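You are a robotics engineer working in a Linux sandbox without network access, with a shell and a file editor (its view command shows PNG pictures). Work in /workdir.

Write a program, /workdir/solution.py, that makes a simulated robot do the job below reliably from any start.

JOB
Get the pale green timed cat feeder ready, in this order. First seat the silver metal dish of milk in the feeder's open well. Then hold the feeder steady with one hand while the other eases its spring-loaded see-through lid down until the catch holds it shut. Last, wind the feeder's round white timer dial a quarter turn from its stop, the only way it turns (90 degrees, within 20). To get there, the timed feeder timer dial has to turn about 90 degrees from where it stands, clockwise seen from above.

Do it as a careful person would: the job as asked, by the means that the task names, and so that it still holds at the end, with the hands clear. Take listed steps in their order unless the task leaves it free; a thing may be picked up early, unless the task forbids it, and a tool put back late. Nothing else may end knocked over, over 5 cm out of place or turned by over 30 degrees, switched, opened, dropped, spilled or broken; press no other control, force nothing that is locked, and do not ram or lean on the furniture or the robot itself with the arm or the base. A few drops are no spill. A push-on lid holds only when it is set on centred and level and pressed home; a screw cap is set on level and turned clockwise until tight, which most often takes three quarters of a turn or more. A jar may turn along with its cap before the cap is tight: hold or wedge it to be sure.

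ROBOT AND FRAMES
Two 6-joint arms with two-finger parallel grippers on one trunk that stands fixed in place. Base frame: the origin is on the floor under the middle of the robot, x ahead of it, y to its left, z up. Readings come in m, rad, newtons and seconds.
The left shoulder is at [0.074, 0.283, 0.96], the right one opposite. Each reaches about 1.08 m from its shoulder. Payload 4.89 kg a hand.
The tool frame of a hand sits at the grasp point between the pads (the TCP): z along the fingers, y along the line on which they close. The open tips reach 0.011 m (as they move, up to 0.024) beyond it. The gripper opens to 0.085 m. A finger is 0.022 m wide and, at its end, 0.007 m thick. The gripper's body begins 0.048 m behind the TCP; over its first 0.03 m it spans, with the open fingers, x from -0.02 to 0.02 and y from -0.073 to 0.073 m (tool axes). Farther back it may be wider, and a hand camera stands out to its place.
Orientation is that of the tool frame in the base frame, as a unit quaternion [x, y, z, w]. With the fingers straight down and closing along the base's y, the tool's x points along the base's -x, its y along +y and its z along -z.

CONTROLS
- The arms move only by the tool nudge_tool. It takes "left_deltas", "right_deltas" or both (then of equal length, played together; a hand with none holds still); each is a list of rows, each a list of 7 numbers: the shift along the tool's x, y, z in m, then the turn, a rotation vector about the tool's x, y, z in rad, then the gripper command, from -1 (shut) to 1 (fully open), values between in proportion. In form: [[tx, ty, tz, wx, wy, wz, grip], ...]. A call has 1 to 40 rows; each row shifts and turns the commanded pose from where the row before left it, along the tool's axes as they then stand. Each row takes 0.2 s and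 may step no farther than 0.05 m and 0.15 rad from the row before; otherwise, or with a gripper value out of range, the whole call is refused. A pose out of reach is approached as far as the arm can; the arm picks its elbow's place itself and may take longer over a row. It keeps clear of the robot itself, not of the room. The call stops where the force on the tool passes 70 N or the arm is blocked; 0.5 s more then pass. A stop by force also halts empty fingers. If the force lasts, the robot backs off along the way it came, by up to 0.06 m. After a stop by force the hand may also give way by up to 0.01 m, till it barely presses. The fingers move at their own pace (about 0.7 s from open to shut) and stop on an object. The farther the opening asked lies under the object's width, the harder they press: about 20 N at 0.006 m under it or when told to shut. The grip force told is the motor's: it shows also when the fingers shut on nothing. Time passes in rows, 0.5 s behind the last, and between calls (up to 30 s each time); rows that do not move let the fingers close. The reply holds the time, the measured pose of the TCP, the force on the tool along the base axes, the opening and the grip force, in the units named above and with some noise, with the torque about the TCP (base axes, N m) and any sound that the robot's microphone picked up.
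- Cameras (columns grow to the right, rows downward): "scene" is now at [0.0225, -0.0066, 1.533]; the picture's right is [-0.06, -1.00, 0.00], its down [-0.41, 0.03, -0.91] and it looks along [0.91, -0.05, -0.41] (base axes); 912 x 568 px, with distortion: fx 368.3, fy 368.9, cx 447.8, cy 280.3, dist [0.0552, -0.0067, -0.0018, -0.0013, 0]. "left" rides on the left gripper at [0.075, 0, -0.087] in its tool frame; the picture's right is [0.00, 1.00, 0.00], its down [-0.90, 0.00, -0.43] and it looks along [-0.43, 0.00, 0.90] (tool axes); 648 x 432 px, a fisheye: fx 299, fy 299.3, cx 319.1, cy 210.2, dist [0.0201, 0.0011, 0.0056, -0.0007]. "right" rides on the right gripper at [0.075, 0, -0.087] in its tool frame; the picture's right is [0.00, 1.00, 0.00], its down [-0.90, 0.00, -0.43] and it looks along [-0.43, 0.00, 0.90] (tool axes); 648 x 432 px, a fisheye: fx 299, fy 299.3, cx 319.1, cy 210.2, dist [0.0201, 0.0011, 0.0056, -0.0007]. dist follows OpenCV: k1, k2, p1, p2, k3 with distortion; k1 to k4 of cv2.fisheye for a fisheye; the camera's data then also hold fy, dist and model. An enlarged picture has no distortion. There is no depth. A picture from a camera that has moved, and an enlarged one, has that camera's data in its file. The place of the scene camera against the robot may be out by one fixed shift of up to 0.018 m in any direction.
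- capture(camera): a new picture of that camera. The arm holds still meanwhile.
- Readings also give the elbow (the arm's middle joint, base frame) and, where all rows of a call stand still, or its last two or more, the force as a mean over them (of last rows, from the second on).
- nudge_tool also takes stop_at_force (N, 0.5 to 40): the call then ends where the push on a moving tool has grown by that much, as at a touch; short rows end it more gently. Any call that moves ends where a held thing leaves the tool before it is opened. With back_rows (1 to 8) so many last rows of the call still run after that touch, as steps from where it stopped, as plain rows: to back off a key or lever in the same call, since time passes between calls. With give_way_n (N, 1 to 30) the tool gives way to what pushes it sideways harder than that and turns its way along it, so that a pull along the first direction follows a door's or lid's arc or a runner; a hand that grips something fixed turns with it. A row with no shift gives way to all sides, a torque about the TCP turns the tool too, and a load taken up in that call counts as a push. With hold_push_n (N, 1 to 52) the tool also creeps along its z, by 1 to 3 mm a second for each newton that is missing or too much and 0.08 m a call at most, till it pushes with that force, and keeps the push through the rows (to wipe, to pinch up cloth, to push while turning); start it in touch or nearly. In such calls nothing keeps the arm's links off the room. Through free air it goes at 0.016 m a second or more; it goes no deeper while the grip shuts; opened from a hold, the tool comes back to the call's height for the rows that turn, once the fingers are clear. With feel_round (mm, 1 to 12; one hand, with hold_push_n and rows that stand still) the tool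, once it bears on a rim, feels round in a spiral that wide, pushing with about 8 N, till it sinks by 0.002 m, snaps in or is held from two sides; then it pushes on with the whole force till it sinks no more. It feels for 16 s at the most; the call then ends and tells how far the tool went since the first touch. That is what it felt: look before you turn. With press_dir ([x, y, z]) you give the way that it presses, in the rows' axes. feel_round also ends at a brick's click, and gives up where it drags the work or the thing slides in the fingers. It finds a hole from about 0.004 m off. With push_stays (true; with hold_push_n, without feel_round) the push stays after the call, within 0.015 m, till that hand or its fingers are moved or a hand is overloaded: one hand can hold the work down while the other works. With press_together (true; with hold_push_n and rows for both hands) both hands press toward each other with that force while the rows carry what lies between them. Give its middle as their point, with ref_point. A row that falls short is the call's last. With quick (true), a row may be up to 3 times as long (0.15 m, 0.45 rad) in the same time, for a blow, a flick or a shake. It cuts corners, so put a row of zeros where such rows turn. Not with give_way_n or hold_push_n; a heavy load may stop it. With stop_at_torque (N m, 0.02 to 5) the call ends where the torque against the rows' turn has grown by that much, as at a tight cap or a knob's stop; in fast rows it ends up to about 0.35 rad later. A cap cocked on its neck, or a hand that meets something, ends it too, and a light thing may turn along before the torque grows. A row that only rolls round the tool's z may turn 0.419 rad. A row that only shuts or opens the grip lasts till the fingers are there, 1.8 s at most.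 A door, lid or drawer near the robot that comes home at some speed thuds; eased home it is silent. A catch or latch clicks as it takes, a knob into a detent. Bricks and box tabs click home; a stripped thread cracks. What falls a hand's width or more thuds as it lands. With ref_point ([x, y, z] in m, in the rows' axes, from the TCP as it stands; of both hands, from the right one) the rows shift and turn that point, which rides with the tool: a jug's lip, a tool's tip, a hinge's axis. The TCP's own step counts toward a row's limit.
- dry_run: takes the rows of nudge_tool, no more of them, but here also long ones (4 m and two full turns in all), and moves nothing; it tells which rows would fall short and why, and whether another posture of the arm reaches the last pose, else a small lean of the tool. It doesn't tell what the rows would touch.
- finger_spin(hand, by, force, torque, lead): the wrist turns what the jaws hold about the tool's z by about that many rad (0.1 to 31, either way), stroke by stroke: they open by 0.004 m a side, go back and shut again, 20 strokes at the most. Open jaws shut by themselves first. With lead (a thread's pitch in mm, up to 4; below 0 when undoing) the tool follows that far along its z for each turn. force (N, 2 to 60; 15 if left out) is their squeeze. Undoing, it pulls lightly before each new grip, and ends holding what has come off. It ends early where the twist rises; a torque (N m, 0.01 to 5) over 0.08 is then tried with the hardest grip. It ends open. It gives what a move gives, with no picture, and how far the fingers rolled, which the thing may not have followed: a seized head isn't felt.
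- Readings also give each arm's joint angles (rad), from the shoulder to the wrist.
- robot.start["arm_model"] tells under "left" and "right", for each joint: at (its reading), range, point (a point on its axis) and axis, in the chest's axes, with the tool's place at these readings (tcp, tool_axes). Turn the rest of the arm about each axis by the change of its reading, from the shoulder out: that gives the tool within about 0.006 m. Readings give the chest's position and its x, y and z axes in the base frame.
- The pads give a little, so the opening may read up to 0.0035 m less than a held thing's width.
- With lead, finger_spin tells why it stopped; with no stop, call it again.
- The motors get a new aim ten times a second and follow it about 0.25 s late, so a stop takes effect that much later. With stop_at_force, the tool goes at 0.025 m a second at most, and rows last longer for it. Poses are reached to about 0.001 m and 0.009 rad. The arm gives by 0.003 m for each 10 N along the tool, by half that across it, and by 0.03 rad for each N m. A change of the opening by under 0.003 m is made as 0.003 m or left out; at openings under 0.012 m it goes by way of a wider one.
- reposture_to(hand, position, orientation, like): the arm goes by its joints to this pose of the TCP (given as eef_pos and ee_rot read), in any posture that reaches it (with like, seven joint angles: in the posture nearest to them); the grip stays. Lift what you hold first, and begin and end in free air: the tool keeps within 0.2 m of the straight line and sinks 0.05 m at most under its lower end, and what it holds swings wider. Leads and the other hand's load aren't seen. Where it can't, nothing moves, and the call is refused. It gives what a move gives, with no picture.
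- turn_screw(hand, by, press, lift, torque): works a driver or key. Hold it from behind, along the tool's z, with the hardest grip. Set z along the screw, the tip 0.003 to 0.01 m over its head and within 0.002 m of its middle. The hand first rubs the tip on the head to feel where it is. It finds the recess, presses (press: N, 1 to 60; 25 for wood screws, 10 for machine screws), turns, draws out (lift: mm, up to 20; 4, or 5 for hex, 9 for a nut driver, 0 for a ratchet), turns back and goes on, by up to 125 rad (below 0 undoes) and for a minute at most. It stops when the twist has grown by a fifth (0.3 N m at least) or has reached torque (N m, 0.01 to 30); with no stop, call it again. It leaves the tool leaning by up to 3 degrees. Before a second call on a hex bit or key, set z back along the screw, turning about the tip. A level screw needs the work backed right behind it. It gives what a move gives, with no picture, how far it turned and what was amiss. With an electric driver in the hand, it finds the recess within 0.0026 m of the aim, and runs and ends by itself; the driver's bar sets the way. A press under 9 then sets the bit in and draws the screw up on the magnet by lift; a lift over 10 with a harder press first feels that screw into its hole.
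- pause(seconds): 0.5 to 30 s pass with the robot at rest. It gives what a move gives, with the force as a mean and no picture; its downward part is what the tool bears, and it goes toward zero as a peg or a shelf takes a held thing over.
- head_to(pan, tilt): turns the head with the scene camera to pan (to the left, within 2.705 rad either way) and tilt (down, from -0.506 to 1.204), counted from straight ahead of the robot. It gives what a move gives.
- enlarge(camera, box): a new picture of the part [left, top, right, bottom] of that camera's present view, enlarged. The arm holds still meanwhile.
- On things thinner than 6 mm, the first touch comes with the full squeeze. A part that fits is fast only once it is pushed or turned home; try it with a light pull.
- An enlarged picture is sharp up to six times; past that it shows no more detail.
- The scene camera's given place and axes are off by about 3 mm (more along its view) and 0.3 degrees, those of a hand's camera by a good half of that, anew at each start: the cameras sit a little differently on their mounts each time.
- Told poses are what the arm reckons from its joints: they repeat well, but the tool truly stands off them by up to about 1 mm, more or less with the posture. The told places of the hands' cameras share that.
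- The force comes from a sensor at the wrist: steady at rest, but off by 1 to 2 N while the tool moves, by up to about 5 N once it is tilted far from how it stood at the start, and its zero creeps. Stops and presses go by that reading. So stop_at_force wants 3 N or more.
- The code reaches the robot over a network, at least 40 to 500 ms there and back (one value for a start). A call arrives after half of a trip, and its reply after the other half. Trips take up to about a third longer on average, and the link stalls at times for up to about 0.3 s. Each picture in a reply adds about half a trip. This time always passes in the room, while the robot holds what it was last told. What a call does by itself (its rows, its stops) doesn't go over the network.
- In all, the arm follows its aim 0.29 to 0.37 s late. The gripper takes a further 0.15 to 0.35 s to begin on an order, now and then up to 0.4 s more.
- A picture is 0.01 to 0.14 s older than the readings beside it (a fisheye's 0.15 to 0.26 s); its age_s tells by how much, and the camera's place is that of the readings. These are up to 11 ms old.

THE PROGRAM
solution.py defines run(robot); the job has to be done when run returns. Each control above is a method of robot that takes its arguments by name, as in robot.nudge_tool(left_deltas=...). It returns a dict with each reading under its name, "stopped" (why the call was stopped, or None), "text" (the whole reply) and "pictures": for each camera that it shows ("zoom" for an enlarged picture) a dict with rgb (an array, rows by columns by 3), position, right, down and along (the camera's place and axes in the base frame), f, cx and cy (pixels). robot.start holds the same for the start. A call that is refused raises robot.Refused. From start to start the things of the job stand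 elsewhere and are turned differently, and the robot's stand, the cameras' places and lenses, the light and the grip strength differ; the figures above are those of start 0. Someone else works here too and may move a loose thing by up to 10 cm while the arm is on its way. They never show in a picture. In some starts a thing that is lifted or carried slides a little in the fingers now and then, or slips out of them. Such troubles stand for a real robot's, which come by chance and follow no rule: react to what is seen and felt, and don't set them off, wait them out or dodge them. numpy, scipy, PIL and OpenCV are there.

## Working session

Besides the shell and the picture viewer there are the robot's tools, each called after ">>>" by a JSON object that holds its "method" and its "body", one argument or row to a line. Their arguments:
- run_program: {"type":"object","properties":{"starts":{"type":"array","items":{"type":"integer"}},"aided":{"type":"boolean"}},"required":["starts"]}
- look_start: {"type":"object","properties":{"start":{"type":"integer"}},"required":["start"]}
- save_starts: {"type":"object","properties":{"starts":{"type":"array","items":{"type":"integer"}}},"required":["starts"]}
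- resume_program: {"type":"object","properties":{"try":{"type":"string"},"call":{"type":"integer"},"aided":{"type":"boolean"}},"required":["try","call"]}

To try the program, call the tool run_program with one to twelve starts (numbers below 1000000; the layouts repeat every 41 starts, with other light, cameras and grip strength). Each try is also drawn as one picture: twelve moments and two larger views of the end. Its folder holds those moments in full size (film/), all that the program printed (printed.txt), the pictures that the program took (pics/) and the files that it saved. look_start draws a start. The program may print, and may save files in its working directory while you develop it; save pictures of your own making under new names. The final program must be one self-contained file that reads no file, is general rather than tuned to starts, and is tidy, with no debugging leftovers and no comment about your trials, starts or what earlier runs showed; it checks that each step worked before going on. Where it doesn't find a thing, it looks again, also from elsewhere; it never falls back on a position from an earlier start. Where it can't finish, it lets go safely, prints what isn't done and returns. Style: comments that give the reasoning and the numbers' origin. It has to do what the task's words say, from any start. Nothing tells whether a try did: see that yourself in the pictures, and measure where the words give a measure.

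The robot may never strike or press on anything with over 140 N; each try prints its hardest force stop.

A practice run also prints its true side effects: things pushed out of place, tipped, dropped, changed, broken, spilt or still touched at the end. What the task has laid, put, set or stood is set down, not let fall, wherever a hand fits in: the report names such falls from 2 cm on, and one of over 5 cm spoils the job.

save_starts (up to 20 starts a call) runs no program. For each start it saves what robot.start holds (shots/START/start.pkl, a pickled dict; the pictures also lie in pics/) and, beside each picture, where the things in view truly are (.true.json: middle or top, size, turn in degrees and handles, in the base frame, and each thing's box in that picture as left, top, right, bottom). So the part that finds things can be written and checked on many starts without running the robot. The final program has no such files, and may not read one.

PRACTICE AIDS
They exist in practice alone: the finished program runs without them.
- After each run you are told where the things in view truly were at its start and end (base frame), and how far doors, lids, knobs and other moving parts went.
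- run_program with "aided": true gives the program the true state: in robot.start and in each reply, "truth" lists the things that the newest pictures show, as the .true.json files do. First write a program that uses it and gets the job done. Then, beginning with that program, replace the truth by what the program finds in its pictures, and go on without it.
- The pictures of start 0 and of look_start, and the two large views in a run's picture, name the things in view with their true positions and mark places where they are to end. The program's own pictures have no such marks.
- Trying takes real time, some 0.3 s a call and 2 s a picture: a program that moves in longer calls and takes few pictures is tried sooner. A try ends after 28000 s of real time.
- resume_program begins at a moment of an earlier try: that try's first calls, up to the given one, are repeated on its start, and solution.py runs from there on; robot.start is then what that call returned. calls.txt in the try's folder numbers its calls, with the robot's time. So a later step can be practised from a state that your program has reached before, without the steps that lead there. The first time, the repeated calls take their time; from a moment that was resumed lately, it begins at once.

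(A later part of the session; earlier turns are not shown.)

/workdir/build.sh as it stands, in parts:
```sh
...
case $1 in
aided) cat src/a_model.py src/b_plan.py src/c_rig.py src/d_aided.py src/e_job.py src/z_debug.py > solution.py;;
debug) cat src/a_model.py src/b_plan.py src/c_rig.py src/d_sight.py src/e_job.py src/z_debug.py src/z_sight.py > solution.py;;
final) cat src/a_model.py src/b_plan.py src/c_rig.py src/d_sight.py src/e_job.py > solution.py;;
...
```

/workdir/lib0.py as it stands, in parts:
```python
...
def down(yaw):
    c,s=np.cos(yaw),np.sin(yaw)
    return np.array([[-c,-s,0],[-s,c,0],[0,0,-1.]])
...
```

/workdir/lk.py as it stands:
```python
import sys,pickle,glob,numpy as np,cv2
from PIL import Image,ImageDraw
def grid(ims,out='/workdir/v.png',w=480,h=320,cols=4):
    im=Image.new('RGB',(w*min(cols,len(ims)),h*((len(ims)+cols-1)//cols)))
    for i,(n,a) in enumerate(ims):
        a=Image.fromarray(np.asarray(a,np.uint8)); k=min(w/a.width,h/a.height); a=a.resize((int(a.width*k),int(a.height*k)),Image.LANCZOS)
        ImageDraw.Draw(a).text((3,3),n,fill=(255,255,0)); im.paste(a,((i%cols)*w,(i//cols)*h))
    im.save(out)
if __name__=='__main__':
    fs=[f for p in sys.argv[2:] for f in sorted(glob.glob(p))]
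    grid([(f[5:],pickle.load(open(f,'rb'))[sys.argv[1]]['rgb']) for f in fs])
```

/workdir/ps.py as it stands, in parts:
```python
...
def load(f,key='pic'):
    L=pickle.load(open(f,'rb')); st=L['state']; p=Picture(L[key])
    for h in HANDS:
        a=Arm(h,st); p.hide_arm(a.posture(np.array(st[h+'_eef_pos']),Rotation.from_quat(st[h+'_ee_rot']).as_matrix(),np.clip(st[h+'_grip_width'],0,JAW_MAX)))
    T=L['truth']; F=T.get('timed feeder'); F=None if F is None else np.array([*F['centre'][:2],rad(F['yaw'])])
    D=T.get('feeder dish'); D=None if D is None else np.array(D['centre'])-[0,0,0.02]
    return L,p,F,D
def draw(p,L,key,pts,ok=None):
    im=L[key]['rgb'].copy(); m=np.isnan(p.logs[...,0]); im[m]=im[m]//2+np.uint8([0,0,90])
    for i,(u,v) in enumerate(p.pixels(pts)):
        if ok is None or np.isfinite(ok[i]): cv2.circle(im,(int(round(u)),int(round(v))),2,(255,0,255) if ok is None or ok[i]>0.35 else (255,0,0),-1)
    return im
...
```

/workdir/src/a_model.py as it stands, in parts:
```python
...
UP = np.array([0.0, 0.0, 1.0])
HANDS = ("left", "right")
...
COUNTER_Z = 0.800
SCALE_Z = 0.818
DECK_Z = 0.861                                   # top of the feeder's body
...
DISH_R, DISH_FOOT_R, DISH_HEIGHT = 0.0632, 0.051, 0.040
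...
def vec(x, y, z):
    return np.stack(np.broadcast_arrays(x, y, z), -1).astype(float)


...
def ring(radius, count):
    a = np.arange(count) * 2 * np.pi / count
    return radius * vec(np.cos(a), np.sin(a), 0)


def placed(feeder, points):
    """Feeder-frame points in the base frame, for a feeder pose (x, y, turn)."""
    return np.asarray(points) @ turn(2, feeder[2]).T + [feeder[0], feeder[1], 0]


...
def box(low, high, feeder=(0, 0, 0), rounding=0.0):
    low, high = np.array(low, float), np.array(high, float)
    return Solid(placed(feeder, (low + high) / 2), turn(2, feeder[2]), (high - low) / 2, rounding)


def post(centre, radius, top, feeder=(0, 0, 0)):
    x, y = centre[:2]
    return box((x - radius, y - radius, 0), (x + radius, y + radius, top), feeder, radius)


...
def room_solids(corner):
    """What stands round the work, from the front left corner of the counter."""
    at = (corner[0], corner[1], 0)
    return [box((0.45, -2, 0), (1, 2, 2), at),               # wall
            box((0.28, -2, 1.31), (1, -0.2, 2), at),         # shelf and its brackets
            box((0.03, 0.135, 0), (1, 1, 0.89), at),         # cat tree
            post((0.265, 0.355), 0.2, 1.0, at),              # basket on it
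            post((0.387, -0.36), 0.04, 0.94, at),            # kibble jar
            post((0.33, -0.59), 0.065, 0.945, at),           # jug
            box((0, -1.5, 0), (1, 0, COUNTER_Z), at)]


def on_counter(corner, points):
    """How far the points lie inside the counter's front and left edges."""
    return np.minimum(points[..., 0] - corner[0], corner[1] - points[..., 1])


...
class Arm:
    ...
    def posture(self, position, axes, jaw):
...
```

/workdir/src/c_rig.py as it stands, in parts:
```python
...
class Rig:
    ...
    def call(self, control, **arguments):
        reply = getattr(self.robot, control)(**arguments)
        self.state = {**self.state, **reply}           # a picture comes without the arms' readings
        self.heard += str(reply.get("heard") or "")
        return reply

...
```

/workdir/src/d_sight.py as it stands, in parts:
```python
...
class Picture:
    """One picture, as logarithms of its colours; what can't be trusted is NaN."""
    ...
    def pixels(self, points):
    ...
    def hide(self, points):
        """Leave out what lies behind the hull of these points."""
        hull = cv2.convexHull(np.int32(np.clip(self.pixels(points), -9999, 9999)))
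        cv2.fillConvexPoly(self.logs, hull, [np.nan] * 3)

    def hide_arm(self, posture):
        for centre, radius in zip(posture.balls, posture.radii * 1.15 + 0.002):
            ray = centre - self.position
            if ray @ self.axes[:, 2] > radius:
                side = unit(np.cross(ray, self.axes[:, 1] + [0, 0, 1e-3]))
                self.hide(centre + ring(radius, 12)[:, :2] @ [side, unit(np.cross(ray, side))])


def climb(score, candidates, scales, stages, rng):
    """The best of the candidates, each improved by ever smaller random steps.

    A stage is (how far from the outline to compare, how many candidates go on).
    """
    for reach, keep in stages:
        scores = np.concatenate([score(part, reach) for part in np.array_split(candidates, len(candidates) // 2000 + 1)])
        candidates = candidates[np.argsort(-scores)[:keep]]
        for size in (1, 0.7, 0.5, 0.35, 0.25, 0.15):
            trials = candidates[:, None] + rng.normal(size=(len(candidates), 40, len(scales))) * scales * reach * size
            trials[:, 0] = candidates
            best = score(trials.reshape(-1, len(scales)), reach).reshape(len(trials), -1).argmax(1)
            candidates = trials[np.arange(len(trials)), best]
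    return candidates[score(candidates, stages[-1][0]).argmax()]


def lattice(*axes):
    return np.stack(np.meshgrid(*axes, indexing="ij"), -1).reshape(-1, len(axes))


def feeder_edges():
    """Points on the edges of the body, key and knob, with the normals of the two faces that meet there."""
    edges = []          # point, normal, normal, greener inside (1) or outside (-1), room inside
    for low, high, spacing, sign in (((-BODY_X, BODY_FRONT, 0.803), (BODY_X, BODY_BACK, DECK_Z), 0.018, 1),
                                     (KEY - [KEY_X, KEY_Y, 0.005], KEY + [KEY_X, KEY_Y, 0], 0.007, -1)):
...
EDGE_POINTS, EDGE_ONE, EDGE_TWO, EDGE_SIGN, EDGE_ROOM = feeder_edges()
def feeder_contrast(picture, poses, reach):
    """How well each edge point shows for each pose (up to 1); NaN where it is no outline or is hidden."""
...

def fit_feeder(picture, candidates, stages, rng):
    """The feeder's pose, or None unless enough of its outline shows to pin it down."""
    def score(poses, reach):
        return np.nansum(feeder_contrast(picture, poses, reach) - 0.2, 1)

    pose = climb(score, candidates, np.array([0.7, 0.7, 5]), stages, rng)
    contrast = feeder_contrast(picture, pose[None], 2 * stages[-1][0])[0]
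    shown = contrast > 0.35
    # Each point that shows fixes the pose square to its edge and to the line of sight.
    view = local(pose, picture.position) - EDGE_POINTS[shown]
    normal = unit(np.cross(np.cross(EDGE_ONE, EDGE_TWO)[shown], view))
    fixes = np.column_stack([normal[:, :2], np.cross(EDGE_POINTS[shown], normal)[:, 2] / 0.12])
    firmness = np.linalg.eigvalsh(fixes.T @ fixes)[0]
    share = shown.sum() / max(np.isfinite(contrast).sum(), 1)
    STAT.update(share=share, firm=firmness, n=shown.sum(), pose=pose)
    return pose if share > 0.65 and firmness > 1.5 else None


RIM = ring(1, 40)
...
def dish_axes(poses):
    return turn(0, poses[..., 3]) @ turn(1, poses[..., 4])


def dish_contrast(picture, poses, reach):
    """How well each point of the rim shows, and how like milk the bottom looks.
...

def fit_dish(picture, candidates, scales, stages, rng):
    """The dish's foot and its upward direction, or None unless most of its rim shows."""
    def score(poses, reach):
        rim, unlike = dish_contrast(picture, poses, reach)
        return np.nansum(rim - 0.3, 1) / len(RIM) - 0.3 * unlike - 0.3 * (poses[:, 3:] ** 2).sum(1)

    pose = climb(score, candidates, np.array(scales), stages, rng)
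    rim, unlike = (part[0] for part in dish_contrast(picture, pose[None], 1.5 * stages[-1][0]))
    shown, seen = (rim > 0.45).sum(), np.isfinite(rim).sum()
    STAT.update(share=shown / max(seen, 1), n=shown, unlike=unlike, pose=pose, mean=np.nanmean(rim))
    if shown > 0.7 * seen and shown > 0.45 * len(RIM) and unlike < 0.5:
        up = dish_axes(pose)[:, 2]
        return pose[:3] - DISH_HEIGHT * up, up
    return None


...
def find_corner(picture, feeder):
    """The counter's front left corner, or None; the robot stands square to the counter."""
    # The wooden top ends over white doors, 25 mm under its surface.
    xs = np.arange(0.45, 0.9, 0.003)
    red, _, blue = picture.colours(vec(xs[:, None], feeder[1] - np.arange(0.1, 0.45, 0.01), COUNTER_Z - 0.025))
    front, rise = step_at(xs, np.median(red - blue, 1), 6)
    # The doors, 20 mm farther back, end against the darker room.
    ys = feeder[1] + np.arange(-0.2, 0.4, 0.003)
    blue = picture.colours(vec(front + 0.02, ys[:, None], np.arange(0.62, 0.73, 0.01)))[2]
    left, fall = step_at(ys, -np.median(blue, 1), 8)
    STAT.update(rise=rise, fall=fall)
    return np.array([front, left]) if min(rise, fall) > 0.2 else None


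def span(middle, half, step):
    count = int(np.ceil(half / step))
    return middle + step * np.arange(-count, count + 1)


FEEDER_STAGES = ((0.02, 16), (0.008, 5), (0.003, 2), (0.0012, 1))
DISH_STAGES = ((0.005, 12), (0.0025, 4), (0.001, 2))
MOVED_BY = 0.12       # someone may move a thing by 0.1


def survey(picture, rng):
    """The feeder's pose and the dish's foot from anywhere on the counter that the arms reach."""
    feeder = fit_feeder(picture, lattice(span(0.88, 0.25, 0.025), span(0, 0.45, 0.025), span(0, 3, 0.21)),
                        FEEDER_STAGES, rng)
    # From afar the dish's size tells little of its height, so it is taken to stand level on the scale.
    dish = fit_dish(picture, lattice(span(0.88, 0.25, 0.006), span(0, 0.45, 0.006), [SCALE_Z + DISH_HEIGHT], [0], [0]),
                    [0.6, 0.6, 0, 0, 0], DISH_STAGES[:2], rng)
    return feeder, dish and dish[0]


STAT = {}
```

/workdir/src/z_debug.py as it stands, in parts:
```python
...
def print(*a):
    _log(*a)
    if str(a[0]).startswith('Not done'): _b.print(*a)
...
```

View /workdir/v.png

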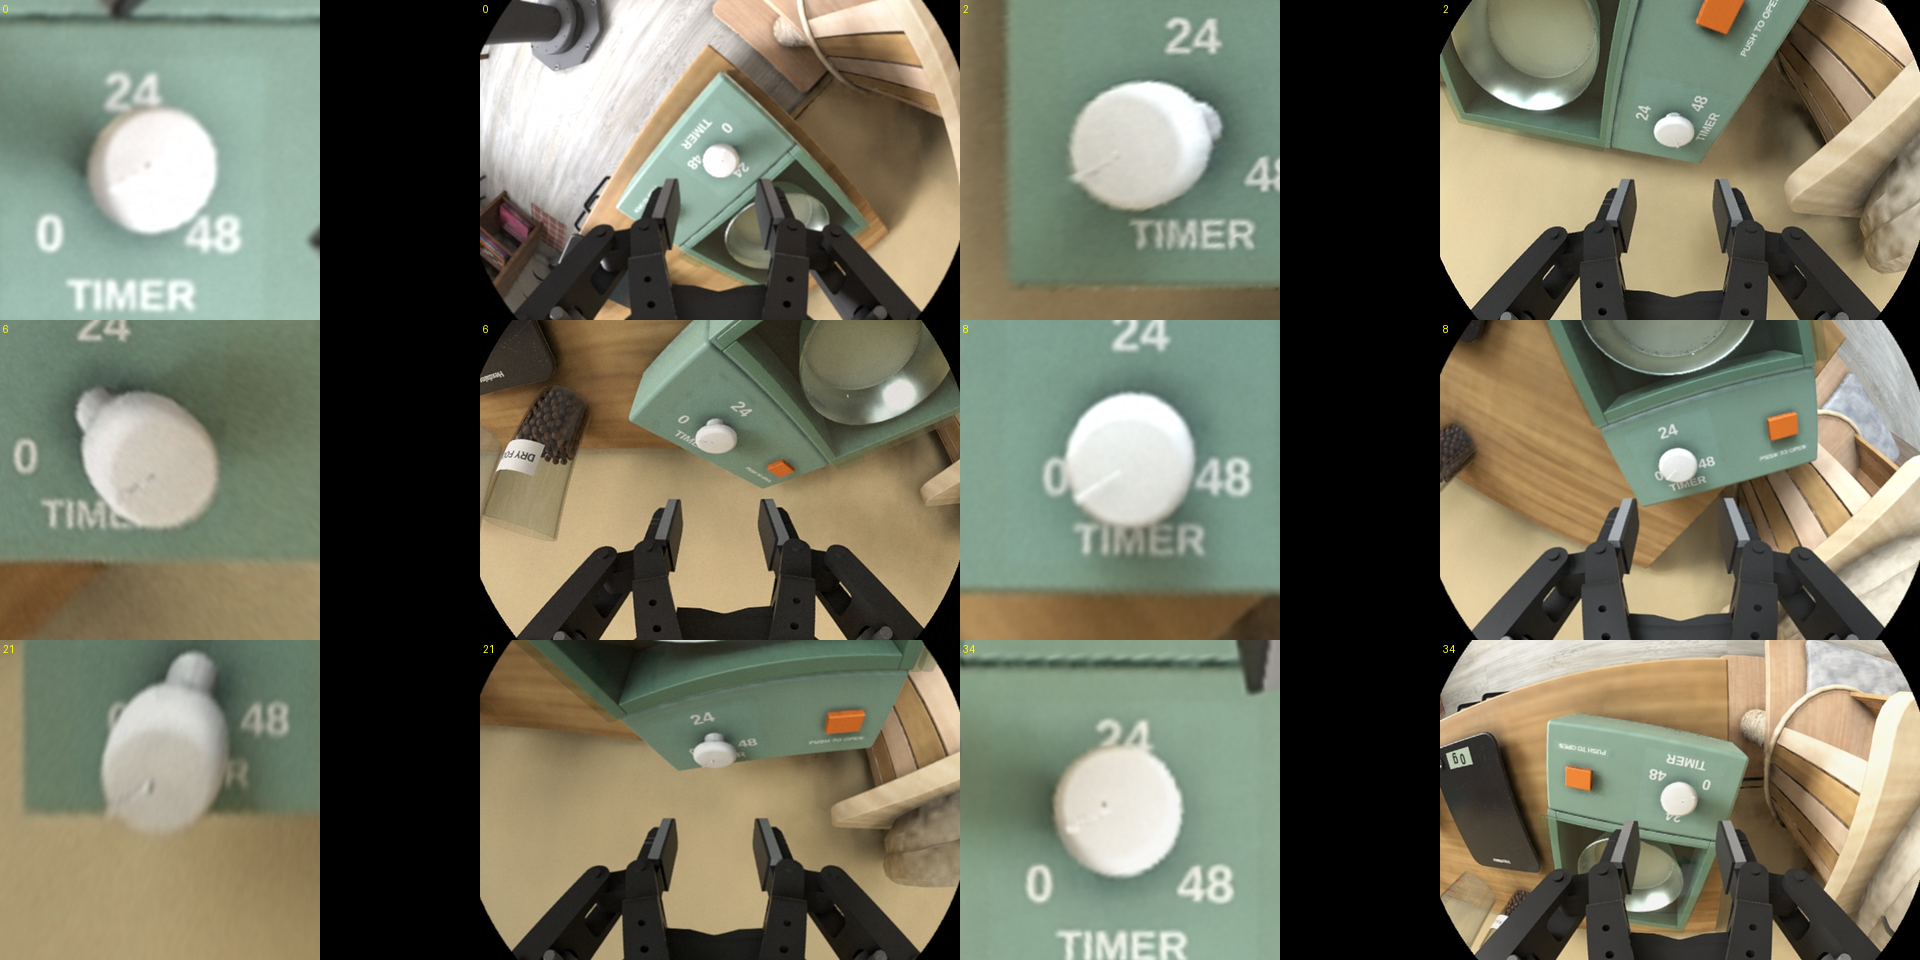

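```bash
cd /workdir && cp -r src src_bak1 && python3 - <<'E'
import re
p='src/a_model.py'; s=open(p).read()
old=s[s.index('    return [box((0.45, -2, 0)'):s.index('def on_counter')]
new='''    return [box((0.44, -2, 0), (1, 2, 2), at),               # wall
            box((0.255, -2, 1.31), (1, -0.22, 2), at),       # shelf and its brackets
            box((0.005, 0.11, 0), (1, 1, 0.89), at),         # cat tree
            post((0.24, 0.35), 0.2, 1.0, at),                # basket on it
            post((0.36, -0.365), 0.04, 0.94, at),            # kibble jar
            post((0.345, -0.58), 0.11, 0.945, at),           # where the jug stands
            box((0, -1.5, 0), (1, 0, COUNTER_Z), at)]


'''
s=s.replace(old,new); open(p,'w').write(s)

p='src/d_sight.py'; s=open(p).read()
s=s.replace('''    # The wooden top ends over white doors, 25 mm under its surface.''','''    # The wooden top, 20 mm thick, ends over white doors.''')
s=s.replace('COUNTER_Z - 0.025))','COUNTER_Z - 0.02))')
s=s.replace("    # The doors, 20 mm farther back, end against the darker room.","    # The doors end against the darker room. The top overhangs them by 25 mm in front and 10 mm at the side.")
s=s.replace("vec(front + 0.02, ys","vec(front + 0.025, ys").replace("np.array([front, left])","np.array([front, left + 0.01])")

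old=s[s.index('def climb'):s.index('def lattice')]
new='''def climb(score, candidates, scales, stages, rng):
    """The best of the candidates, each improved by ever smaller random steps.

    A stage is (how far from the outline to compare, how many candidates go on).
    """
    for reach, keep in stages:
        batches = np.array_split(candidates, len(candidates) // 2000 + 1)
        scores = np.concatenate([score(batch, reach) for batch in batches])
        candidates = candidates[np.argsort(-scores)[:keep]]
        for size in (1, 0.7, 0.5, 0.35, 0.25, 0.15):
            steps = rng.normal(size=(len(candidates), 40, len(scales))) * scales * reach * size
            steps[:, 0] = 0
            trials = candidates[:, None] + steps
            best = score(trials.reshape(-1, len(scales)), reach).reshape(len(trials), -1).argmax(1)
            candidates = trials[np.arange(len(trials)), best]
    return candidates[score(candidates, stages[-1][0]).argmax()]


def span(middle, half, step):
    count = int(np.ceil(half / step))
    return middle + step * np.arange(-count, count + 1)


'''
s=s.replace(old,new)

old=s[s.index('def fit_feeder'):s.index('    contrast = feeder_contrast(picture, pose[None]')]
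new='''FEEDER_STAGES = ((0.02, 16), (0.008, 5), (0.003, 2), (0.0012, 1))


def fit_feeder(picture, candidates, rng, near=None):
    """The feeder's pose, or None unless enough of its outline shows to pin it down."""
    def score(poses, reach):
        return np.nansum(feeder_contrast(picture, poses, reach) - 0.2, 1)

    scales = np.array([0.7, 0.7, 5])
    poses = [climb(score, candidates, scales, FEEDER_STAGES, rng)]
    if near is not None:       # the coarse stages may lose a feeder of which little shows
        poses.append(climb(score, near[None], scales, FEEDER_STAGES[2:], rng))
    pose = poses[score(np.array(poses), 0.0012).argmax()]
'''
s=s.replace(old,new).replace("pose[None], 2 * stages[-1][0])[0]","pose[None], 0.0024)[0]")

old=s[s.index('def fit_dish'):s.index('    shown, seen = (rim')]
new='''DISH_STAGES = ((0.005, 12), (0.0025, 4), (0.001, 2))


def fit_dish(picture, candidates, scales, rng, near=None):
    """The dish's foot and its upward direction, or None unless most of its rim shows."""
    def score(poses, reach):
        rim, unlike = dish_contrast(picture, poses, reach)
        return np.nansum(rim - 0.3, 1) / len(RIM) - 0.3 * unlike - 0.3 * (poses[:, 3:] ** 2).sum(1)

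    pose = climb(score, candidates, np.array(scales), DISH_STAGES, rng)
    if near is not None:       # of two like fits, the one where the dish is believed to be is the likelier
        close = climb(score, near + lattice(*[span(0, 0.006, 0.003)] * 3, [0], [0]), np.array(scales),
                      DISH_STAGES[1:], rng)
        far_score, close_score = score(np.array([pose, close]), 0.001)
        STAT.update(far=far_score, close=close_score, farpose=pose)
        pose = close if close_score > far_score - 0.03 else pose
    rim, unlike = (part[0] for part in dish_contrast(picture, pose[None], 0.0015))
'''
s=s.replace(old,new)
s=s[:s.rindex('def span(middle')]+'''MOVED_BY = 0.12                  # someone may move a thing by 0.1
WORK = np.array([0.88, 0.0])     # the middle of the strip of counter that the arms reach,
WORK_HALF = np.array([0.25, 0.45])   # and half of its size


class Eyes:
    """Takes pictures and finds the things in them."""

    def __init__(self, rig):
        self.rig = rig
        self.rng = np.random.default_rng(0)
        self.scene = None                  # the scene camera's whole view
        self.scene_shift = np.zeros(3)     # how far its given place is out

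    def picture(self, camera, middle, half):
        """A new picture without the arms; the far scene camera enlarges that patch of the counter."""
        if camera == "scene":
            patch = self.scene.pixels(np.r_[middle[:2], DECK_Z] + lattice(*[(-1, 1)] * 3) * np.r_[half, 0.05])
            size = self.scene.logs.shape[1::-1]
            corners = np.clip([patch.min(0), patch.max(0)], 0, size)
            reply = self.rig.call("enlarge", camera=camera, box=[int(c) for c in corners.flat])
            picture = Picture(reply["pictures"]["zoom"], self.scene_shift)
        else:
            picture = Picture(self.rig.call("capture", camera=camera)["pictures"][camera])
        for hand in HANDS:
            picture.hide_arm(self.rig.posture(hand))
        return picture

    def survey(self):
        """The counter's corner, the feeder's pose and the dish's foot from afar, or None."""
        self.scene = Picture(self.rig.call("capture", camera="scene")["pictures"]["scene"], self.scene_shift)
        picture = self.picture("scene", WORK, WORK_HALF)
        coarse, fine = ([span(*side, step) for side in zip(WORK, WORK_HALF)] for step in (0.025, 0.006))
        feeder = fit_feeder(picture, lattice(*coarse, span(0, 3, 0.21)), self.rng)
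        # From afar the dish's size tells little of its height, so it is taken to stand level on the scale.
        dish = fit_dish(picture, lattice(*fine, [SCALE_Z + DISH_HEIGHT], [0], [0]), [0.6, 0.6, 0, 0, 0], self.rng)
        corner = None if feeder is None else find_corner(self.scene, feeder)
        return None if corner is None or dish is None else (corner, feeder, dish[0])

    def feeder(self, camera, near, held=None):
        """The feeder's pose, or None; held is the foot of a dish that hangs before it."""
        picture = self.picture(camera, near, [0.14 + MOVED_BY] * 2)
        if held is not None:
            picture.hide(held + np.vstack([ring(DISH_R + 0.005, 16) + DISH_HEIGHT * UP,
                                           ring(DISH_FOOT_R + 0.005, 16) - 0.005 * UP]))
        shifts = span(0, MOVED_BY, 0.02)
        return fit_feeder(picture, near + lattice(shifts, shifts, span(0, 0.6, 0.15)), self.rng, near)

    def dish(self, camera, near, within=MOVED_BY):
        """The dish's foot and upward direction, or None; it may have dropped as low as the counter."""
        picture = self.picture(camera, near, [DISH_R + within] * 2)
        heights = np.arange(COUNTER_Z, max(near[2], DECK_Z) + 0.01, 0.015) + DISH_HEIGHT
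        candidates = lattice(span(near[0], within, 0.006), span(near[1], within, 0.006), heights, [0], [0])
        return fit_dish(picture, candidates, [0.6, 0.6, 0.8, 6, 6], self.rng, np.r_[near + DISH_HEIGHT * UP, 0, 0])


STAT = {}
'''
open(p,'w').write(s)
E
cat > ps3.py <<'E'
# offline test of Eyes on saved looks: ps3.py feeder|dish noise globs
from ps import *
class FakeEyes(Eyes):
    def __init__(s,p): s.p=p; s.rng=np.random.default_rng(0)
    def picture(s,*a): return s.p
rng=np.random.default_rng(1); ims=[]; noise=float(sys.argv[2]); errs=[]
for f in [f for p in sys.argv[3:] for f in sorted(glob.glob(p))]:
    L,p,F,D=load(f); t=time.time(); e=FakeEyes(p)
    if sys.argv[1]=='feeder' and F is not None:
        r=e.feeder('',F+rng.normal(0,1,3)*[noise,noise,noise*3],D if D is not None and D[2]>0.86 else None)
        e=STAT['pose']-F
        if r is not None: errs.append(np.r_[e[:2]*1000,np.degrees(e[2])])
        print(f[5:-4],r is not None,'err',e[:2]*1000,round(np.degrees(e[2]),1),'share %.2f firm %.1f n %d'%(STAT['share'],STAT['firm'],STAT['n']),f'{time.time()-t:.1f}s')
        ims.append((f[5:],draw(p,L,'pic',placed(STAT['pose'],EDGE_POINTS),feeder_contrast(p,STAT['pose'][None],0.0024)[0])))
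    if sys.argv[1]=='dish' and D is not None:
        r=e.dish('',D+rng.normal(0,1,3)*[noise,noise,0.003])
        e=STAT['pose'][:3]-D-UP*DISH_HEIGHT
        if r is not None: errs.append(e*1000)
        print(f[5:-4],r is not None,'err',e*1000,np.degrees(STAT['pose'][3:]),'share %.2f unlike %.1f n %d far %.2f close %.2f'%(STAT['share'],STAT['unlike'],STAT['n'],STAT['far'],STAT['close']),(STAT['farpose'][:3]-D-UP*DISH_HEIGHT)*1000,f'{time.time()-t:.1f}s')
        ims.append((f[5:],draw(p,L,'pic',STAT['pose'][:3]+DISH_R*RIM@dish_axes(STAT['pose']).T)))
print('mean',np.mean(errs,0),'sd',np.std(errs,0))
grid(ims[:12])
E
export OMP_NUM_THREADS=1; python3 ps3.py feeder 0.003 'runs/010*/look_*feeder*' ; python3 ps3.py dish 0.003 'runs/010*/look_*dish*';  python3 ps3.py dish 0.02 'runs/010*/look_*dish*'
```

```text
010_start0/look_01_feeder_left True err [-0.4 -0.9] 0.0 share 0.99 firm 12.3 n 69 0.2s
010_start0/look_03_feeder_left True err [0.7 0.7] 1.0 share 0.96 firm 1.5 n 27 0.2s
010_start0/look_05_feeder_left True err [0.4 0.5] 0.6 share 1.00 firm 4.9 n 39 0.2s
010_start0/look_07_feeder_right True err [-1.7 -1.4] 0.1 share 1.00 firm 9.3 n 54 0.2s
010_start0/look_08_feeder_left True err [-2.   0.6] -0.4 share 1.00 firm 13.4 n 46 0.2s
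010_start2/look_01_feeder_left True err [-3.7 -3.5] -0.8 share 0.89 firm 12.0 n 68 0.2s
010_start2/look_03_feeder_left False err [-4.2  0.9] -0.6 share 0.87 firm 1.1 n 26 0.2s
010_start2/look_05_feeder_left True err [-2.2  2.3] 0.8 share 0.93 firm 4.4 n 40 0.2s
010_start2/look_07_feeder_left True err [-3.9 -0.6] -0.1 share 0.94 firm 8.7 n 58 0.2s
010_start2/look_08_feeder_left True err [ 0.3 -1.5] 0.4 share 0.96 firm 4.0 n 43 0.2s
010_start21/look_01_feeder_left True err [-3.3 -3. ] 0.2 share 0.99 firm 10.8 n 71 0.2s
010_start21/look_03_feeder_left True err [-3.4 -1.7] -0.1 share 1.00 firm 1.8 n 38 0.2s
010_start21/look_05_feeder_left True err [-3.1 -2. ] -0.4 share 0.94 firm 5.1 n 49 0.2s
010_start21/look_07_feeder_left True err [-0.1  2. ] 0.4 share 0.95 firm 3.4 n 53 0.2s
010_start21/look_08_feeder_left False err [-0.4 -2.7] 0.5 share 0.79 firm 1.0 n 38 0.2s
010_start34/look_01_feeder_left True err [-1.6  1.9] 0.4 share 0.87 firm 9.5 n 66 0.2s
010_start34/look_03_feeder_left False err [-1.9 -1.1] -0.6 share 0.87 firm 1.1 n 26 0.2s
010_start34/look_05_feeder_left True err [-2.5  2.9] 1.6 share 0.90 firm 3.8 n 37 0.2s
010_start34/look_07_feeder_right True err [-2.3  3.5] 0.1 share 0.98 firm 11.1 n 63 0.2s
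010_start34/look_08_feeder_left True err [-1.4  1.7] 0.6 share 0.90 firm 8.5 n 55 0.2s
010_start6/look_01_feeder_left True err [1.3 0.6] -1.0 share 0.83 firm 8.9 n 58 0.2s
010_start6/look_03_feeder_right True err [ 2.4 -3.7] 0.3 share 0.92 firm 2.9 n 33 0.2s
010_start6/look_05_feeder_right True err [ 1.2 -2.5] -0.6 share 0.98 firm 5.9 n 54 0.2s
010_start6/look_07_feeder_right True err [-2.1 -0.8] -0.6 share 0.98 firm 2.8 n 47 0.2s
010_start6/look_08_feeder_left True err [1.  2.3] -1.5 share 1.00 firm 2.0 n 52 0.2s
010_start8/look_01_feeder_left True err [-4.   2.1] 0.0 share 0.95 firm 12.1 n 72 0.2s
010_start8/look_03_feeder_right True err [-3.8 -1.9] 0.7 share 0.85 firm 2.6 n 28 0.2s
010_start8/look_05_feeder_right True err [-3.3 -1.6] 0.7 share 0.88 firm 5.6 n 44 0.2s
010_start8/look_07_feeder_left True err [-3.6  0.6] -0.6 share 0.72 firm 4.2 n 34 0.2s
010_start8/look_08_feeder_left True err [-1.4 -0.4] 1.2 share 0.94 firm 3.5 n 47 0.2s
mean [-1.6 -0.1  0.1] sd [1.9 2.  0.7]
010_start0/look_02_dish_left True err [ 1.4 -1.3 -3.6] [ 0.7 -1.1] share 1.00 unlike 0.0 n 36 far 0.45 close 0.44 [ 1.2 -1.2 -3.3] 0.1s
010_start0/look_04_dish_left True err [ 3.8 -2.7 -5.7] [-1.2 -2. ] share 0.92 unlike 0.0 n 24 far 0.21 close 0.23 [-3.9  5.4  3.8] 0.1s
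010_start0/look_06_dish_left True err [ 1.   0.1 -2. ] [-0.3  0.6] share 1.00 unlike 0.0 n 34 far 0.49 close 0.49 [ 0.7  0.3 -1.3] 0.1s
010_start2/look_02_dish_left True err [-3.5 -0.2  0.3] [-0.1  0.1] share 1.00 unlike 0.0 n 35 far 0.54 close 0.54 [-3.3  0.1  0.3] 0.1s
010_start2/look_04_dish_left True err [-3.  -0.2  0.1] [-1.6 -1.4] share 0.96 unlike 0.0 n 25 far 0.25 close 0.25 [-3.8  0.6  1. ] 0.1s
010_start2/look_06_dish_left True err [-3.8 -0.1  1. ] [ 0.4 -0.2] share 1.00 unlike 0.0 n 33 far 0.57 close 0.58 [-3.4 -0.3  0.8] 0.1s
010_start21/look_02_dish_left True err [-0.3 -2.   0. ] [-0.3  0.2] share 1.00 unlike 0.0 n 35 far 0.39 close 0.40 [ 0.9 -2.5 -0.9] 0.1s
010_start21/look_04_dish_left False err [-1.2  1.1  1.9] [-2.9  0.7] share 0.62 unlike 0.0 n 15 far 0.05 close 0.15 [-19.3  19.7 -47.9] 0.1s
010_start21/look_06_dish_left True err [-0.9 -2.8 -0.3] [-0.3 -0.1] share 1.00 unlike 0.0 n 36 far 0.52 close 0.52 [-1.1 -2.5 -0.1] 0.1s
010_start34/look_02_dish_left True err [-0.1 -0.6  0.4] [ 0.3 -0.2] share 1.00 unlike 0.0 n 35 far 0.52 close 0.52 [-0.2 -0.7  0.5] 0.1s
010_start34/look_04_dish_left True err [-1.8 -1.3  3.2] [ 0.2 -0.5] share 0.81 unlike 0.0 n 21 far 0.17 close 0.17 [-1.2 -1.1  2.4] 0.1s
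010_start34/look_06_dish_left True err [ 0.2 -0.1  1.1] [0.1 0.1] share 1.00 unlike 0.0 n 34 far 0.53 close 0.53 [-0.2 -0.1  1.7] 0.1s
010_start6/look_02_dish_right True err [ 2.3 -0.8 -0.5] [-0.2 -1.1] share 1.00 unlike 0.0 n 35 far 0.52 close 0.52 [ 1.8 -1.2  0.1] 0.1s
010_start6/look_04_dish_right True err [ 2.1 -0.7  0.7] [ 1.1 -2.1] share 0.92 unlike 0.0 n 23 far 0.18 close 0.20 [ 1.7  1.  -0.2] 0.1s
010_start6/look_06_dish_right True err [3.1 0.1 0.6] [ 0.4 -0. ] share 1.00 unlike 0.0 n 34 far 0.49 close 0.49 [3.2 0.2 0.5] 0.1s
010_start8/look_02_dish_right True err [ 1.1  0.4 -2.6] [-0.  -0.1] share 1.00 unlike 0.0 n 35 far 0.48 close 0.48 [ 1.4  0.7 -3. ] 0.1s
010_start8/look_04_dish_right True err [-3.1  0.   0.2] [-3.1 -0.7] share 1.00 unlike 0.0 n 25 far 0.21 close 0.27 [-6.5 -0.7  0.8] 0.1s
010_start8/look_06_dish_right True err [-0.7 -2.8 -1.5] [ 0.4 -0.3] share 1.00 unlike 0.0 n 34 far 0.51 close 0.52 [ 0.6 -3.3 -3. ] 0.1s
mean [-0.1 -0.9 -0.5] sd [2.3 1.1 2. ]
010_start0/look_02_dish_left True err [ 0.9 -1.2 -2.6] [ 0.9 -0.2] share 1.00 unlike 0.0 n 36 far 0.45 close 0.25 [ 0.9 -1.2 -2.6] 0.1s
010_start0/look_04_dish_left True err [-3.8  5.6  3.5] [-0.3  2.5] share 0.88 unlike 0.0 n 22 far 0.20 close 0.08 [-3.8  5.6  3.5] 0.1s
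010_start0/look_06_dish_left True err [ 0.3  0.4 -0.9] [0.  1.2] share 1.00 unlike 0.0 n 34 far 0.49 close 0.49 [ 0.1  0.4 -0.8] 0.1s
010_start2/look_02_dish_left True err [-3.4 -0.2  0. ] [-0.2 -0. ] share 1.00 unlike 0.0 n 35 far 0.54 close 0.54 [-3.6 -0.4  0.3] 0.1s
010_start2/look_04_dish_left True err [-4.1  1.1  1.5] [-0.9 -1.3] share 0.96 unlike 0.0 n 25 far 0.26 close 0.25 [-2.1 -1.6 -1.2] 0.1s
010_start2/look_06_dish_left True err [-1.1 -2.4 -2.2] [-1.1  1.1] share 1.00 unlike 0.0 n 34 far 0.58 close 0.55 [-3.8 -0.2  0.8] 0.1s
010_start21/look_02_dish_left True err [-0.7 -1.9  0.2] [-0.   0.1] share 0.97 unlike 0.0 n 34 far 0.39 close 0.39 [ 0.6 -2.5 -0.7] 0.1s
010_start21/look_04_dish_left False err [-3.6 19.2  8.2] [-0.1  1.9] share 0.64 unlike 0.0 n 14 far 0.03 close 0.12 [-18.9  23.  -48.1] 0.1s
010_start21/look_06_dish_left True err [-0.9 -3.  -0.5] [-0.5  0. ] share 1.00 unlike 0.0 n 36 far 0.52 close -0.08 [-0.9 -3.  -0.5] 0.1s
010_start34/look_02_dish_left True err [-0.2 -0.7  0.5] [ 0.4 -0.3] share 1.00 unlike 0.0 n 35 far 0.52 close 0.52 [ 0.  -0.6  0.2] 0.1s
010_start34/look_04_dish_left True err [-2.4 -1.4  3.5] [ 0.5 -0.4] share 0.85 unlike 0.0 n 22 far 0.17 close -0.04 [-2.4 -1.4  3.5] 0.1s
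010_start34/look_06_dish_left True err [-0.2 -0.2  1.5] [0.2 0.2] share 1.00 unlike 0.0 n 35 far 0.53 close -0.01 [-0.2 -0.2  1.5] 0.1s
010_start6/look_02_dish_right True err [ 1.8 -1.4  0.3] [-0.2 -0.6] share 1.00 unlike 0.0 n 35 far 0.52 close 0.00 [ 1.8 -1.4  0.3] 0.1s
010_start6/look_04_dish_right True err [ 0.7 -1.6  1.4] [ 0.3 -2. ] share 0.92 unlike 0.0 n 23 far 0.19 close 0.00 [ 0.7 -1.6  1.4] 0.1s
010_start6/look_06_dish_right True err [2.8 0.4 0.5] [ 0.3 -0.4] share 1.00 unlike 0.0 n 34 far 0.49 close 0.31 [2.8 0.4 0.5] 0.1s
010_start8/look_02_dish_right True err [ 1.2  0.7 -2.6] [-0.1 -0.3] share 1.00 unlike 0.0 n 35 far 0.48 close 0.48 [ 1.4  0.9 -3.1] 0.1s
010_start8/look_04_dish_right True err [-2.5 -0.4 -0.6] [-3.1 -1.3] share 1.00 unlike 0.0 n 25 far 0.27 close 0.06 [-2.5 -0.4 -0.6] 0.1s
010_start8/look_06_dish_right True err [-0.8 -2.5 -1.3] [ 0.5 -0.2] share 1.00 unlike 0.0 n 34 far 0.52 close 0.32 [-0.8 -2.5 -1.3] 0.1s
mean [-0.7 -0.5  0.1] sd [1.9 1.9 1.8]
```

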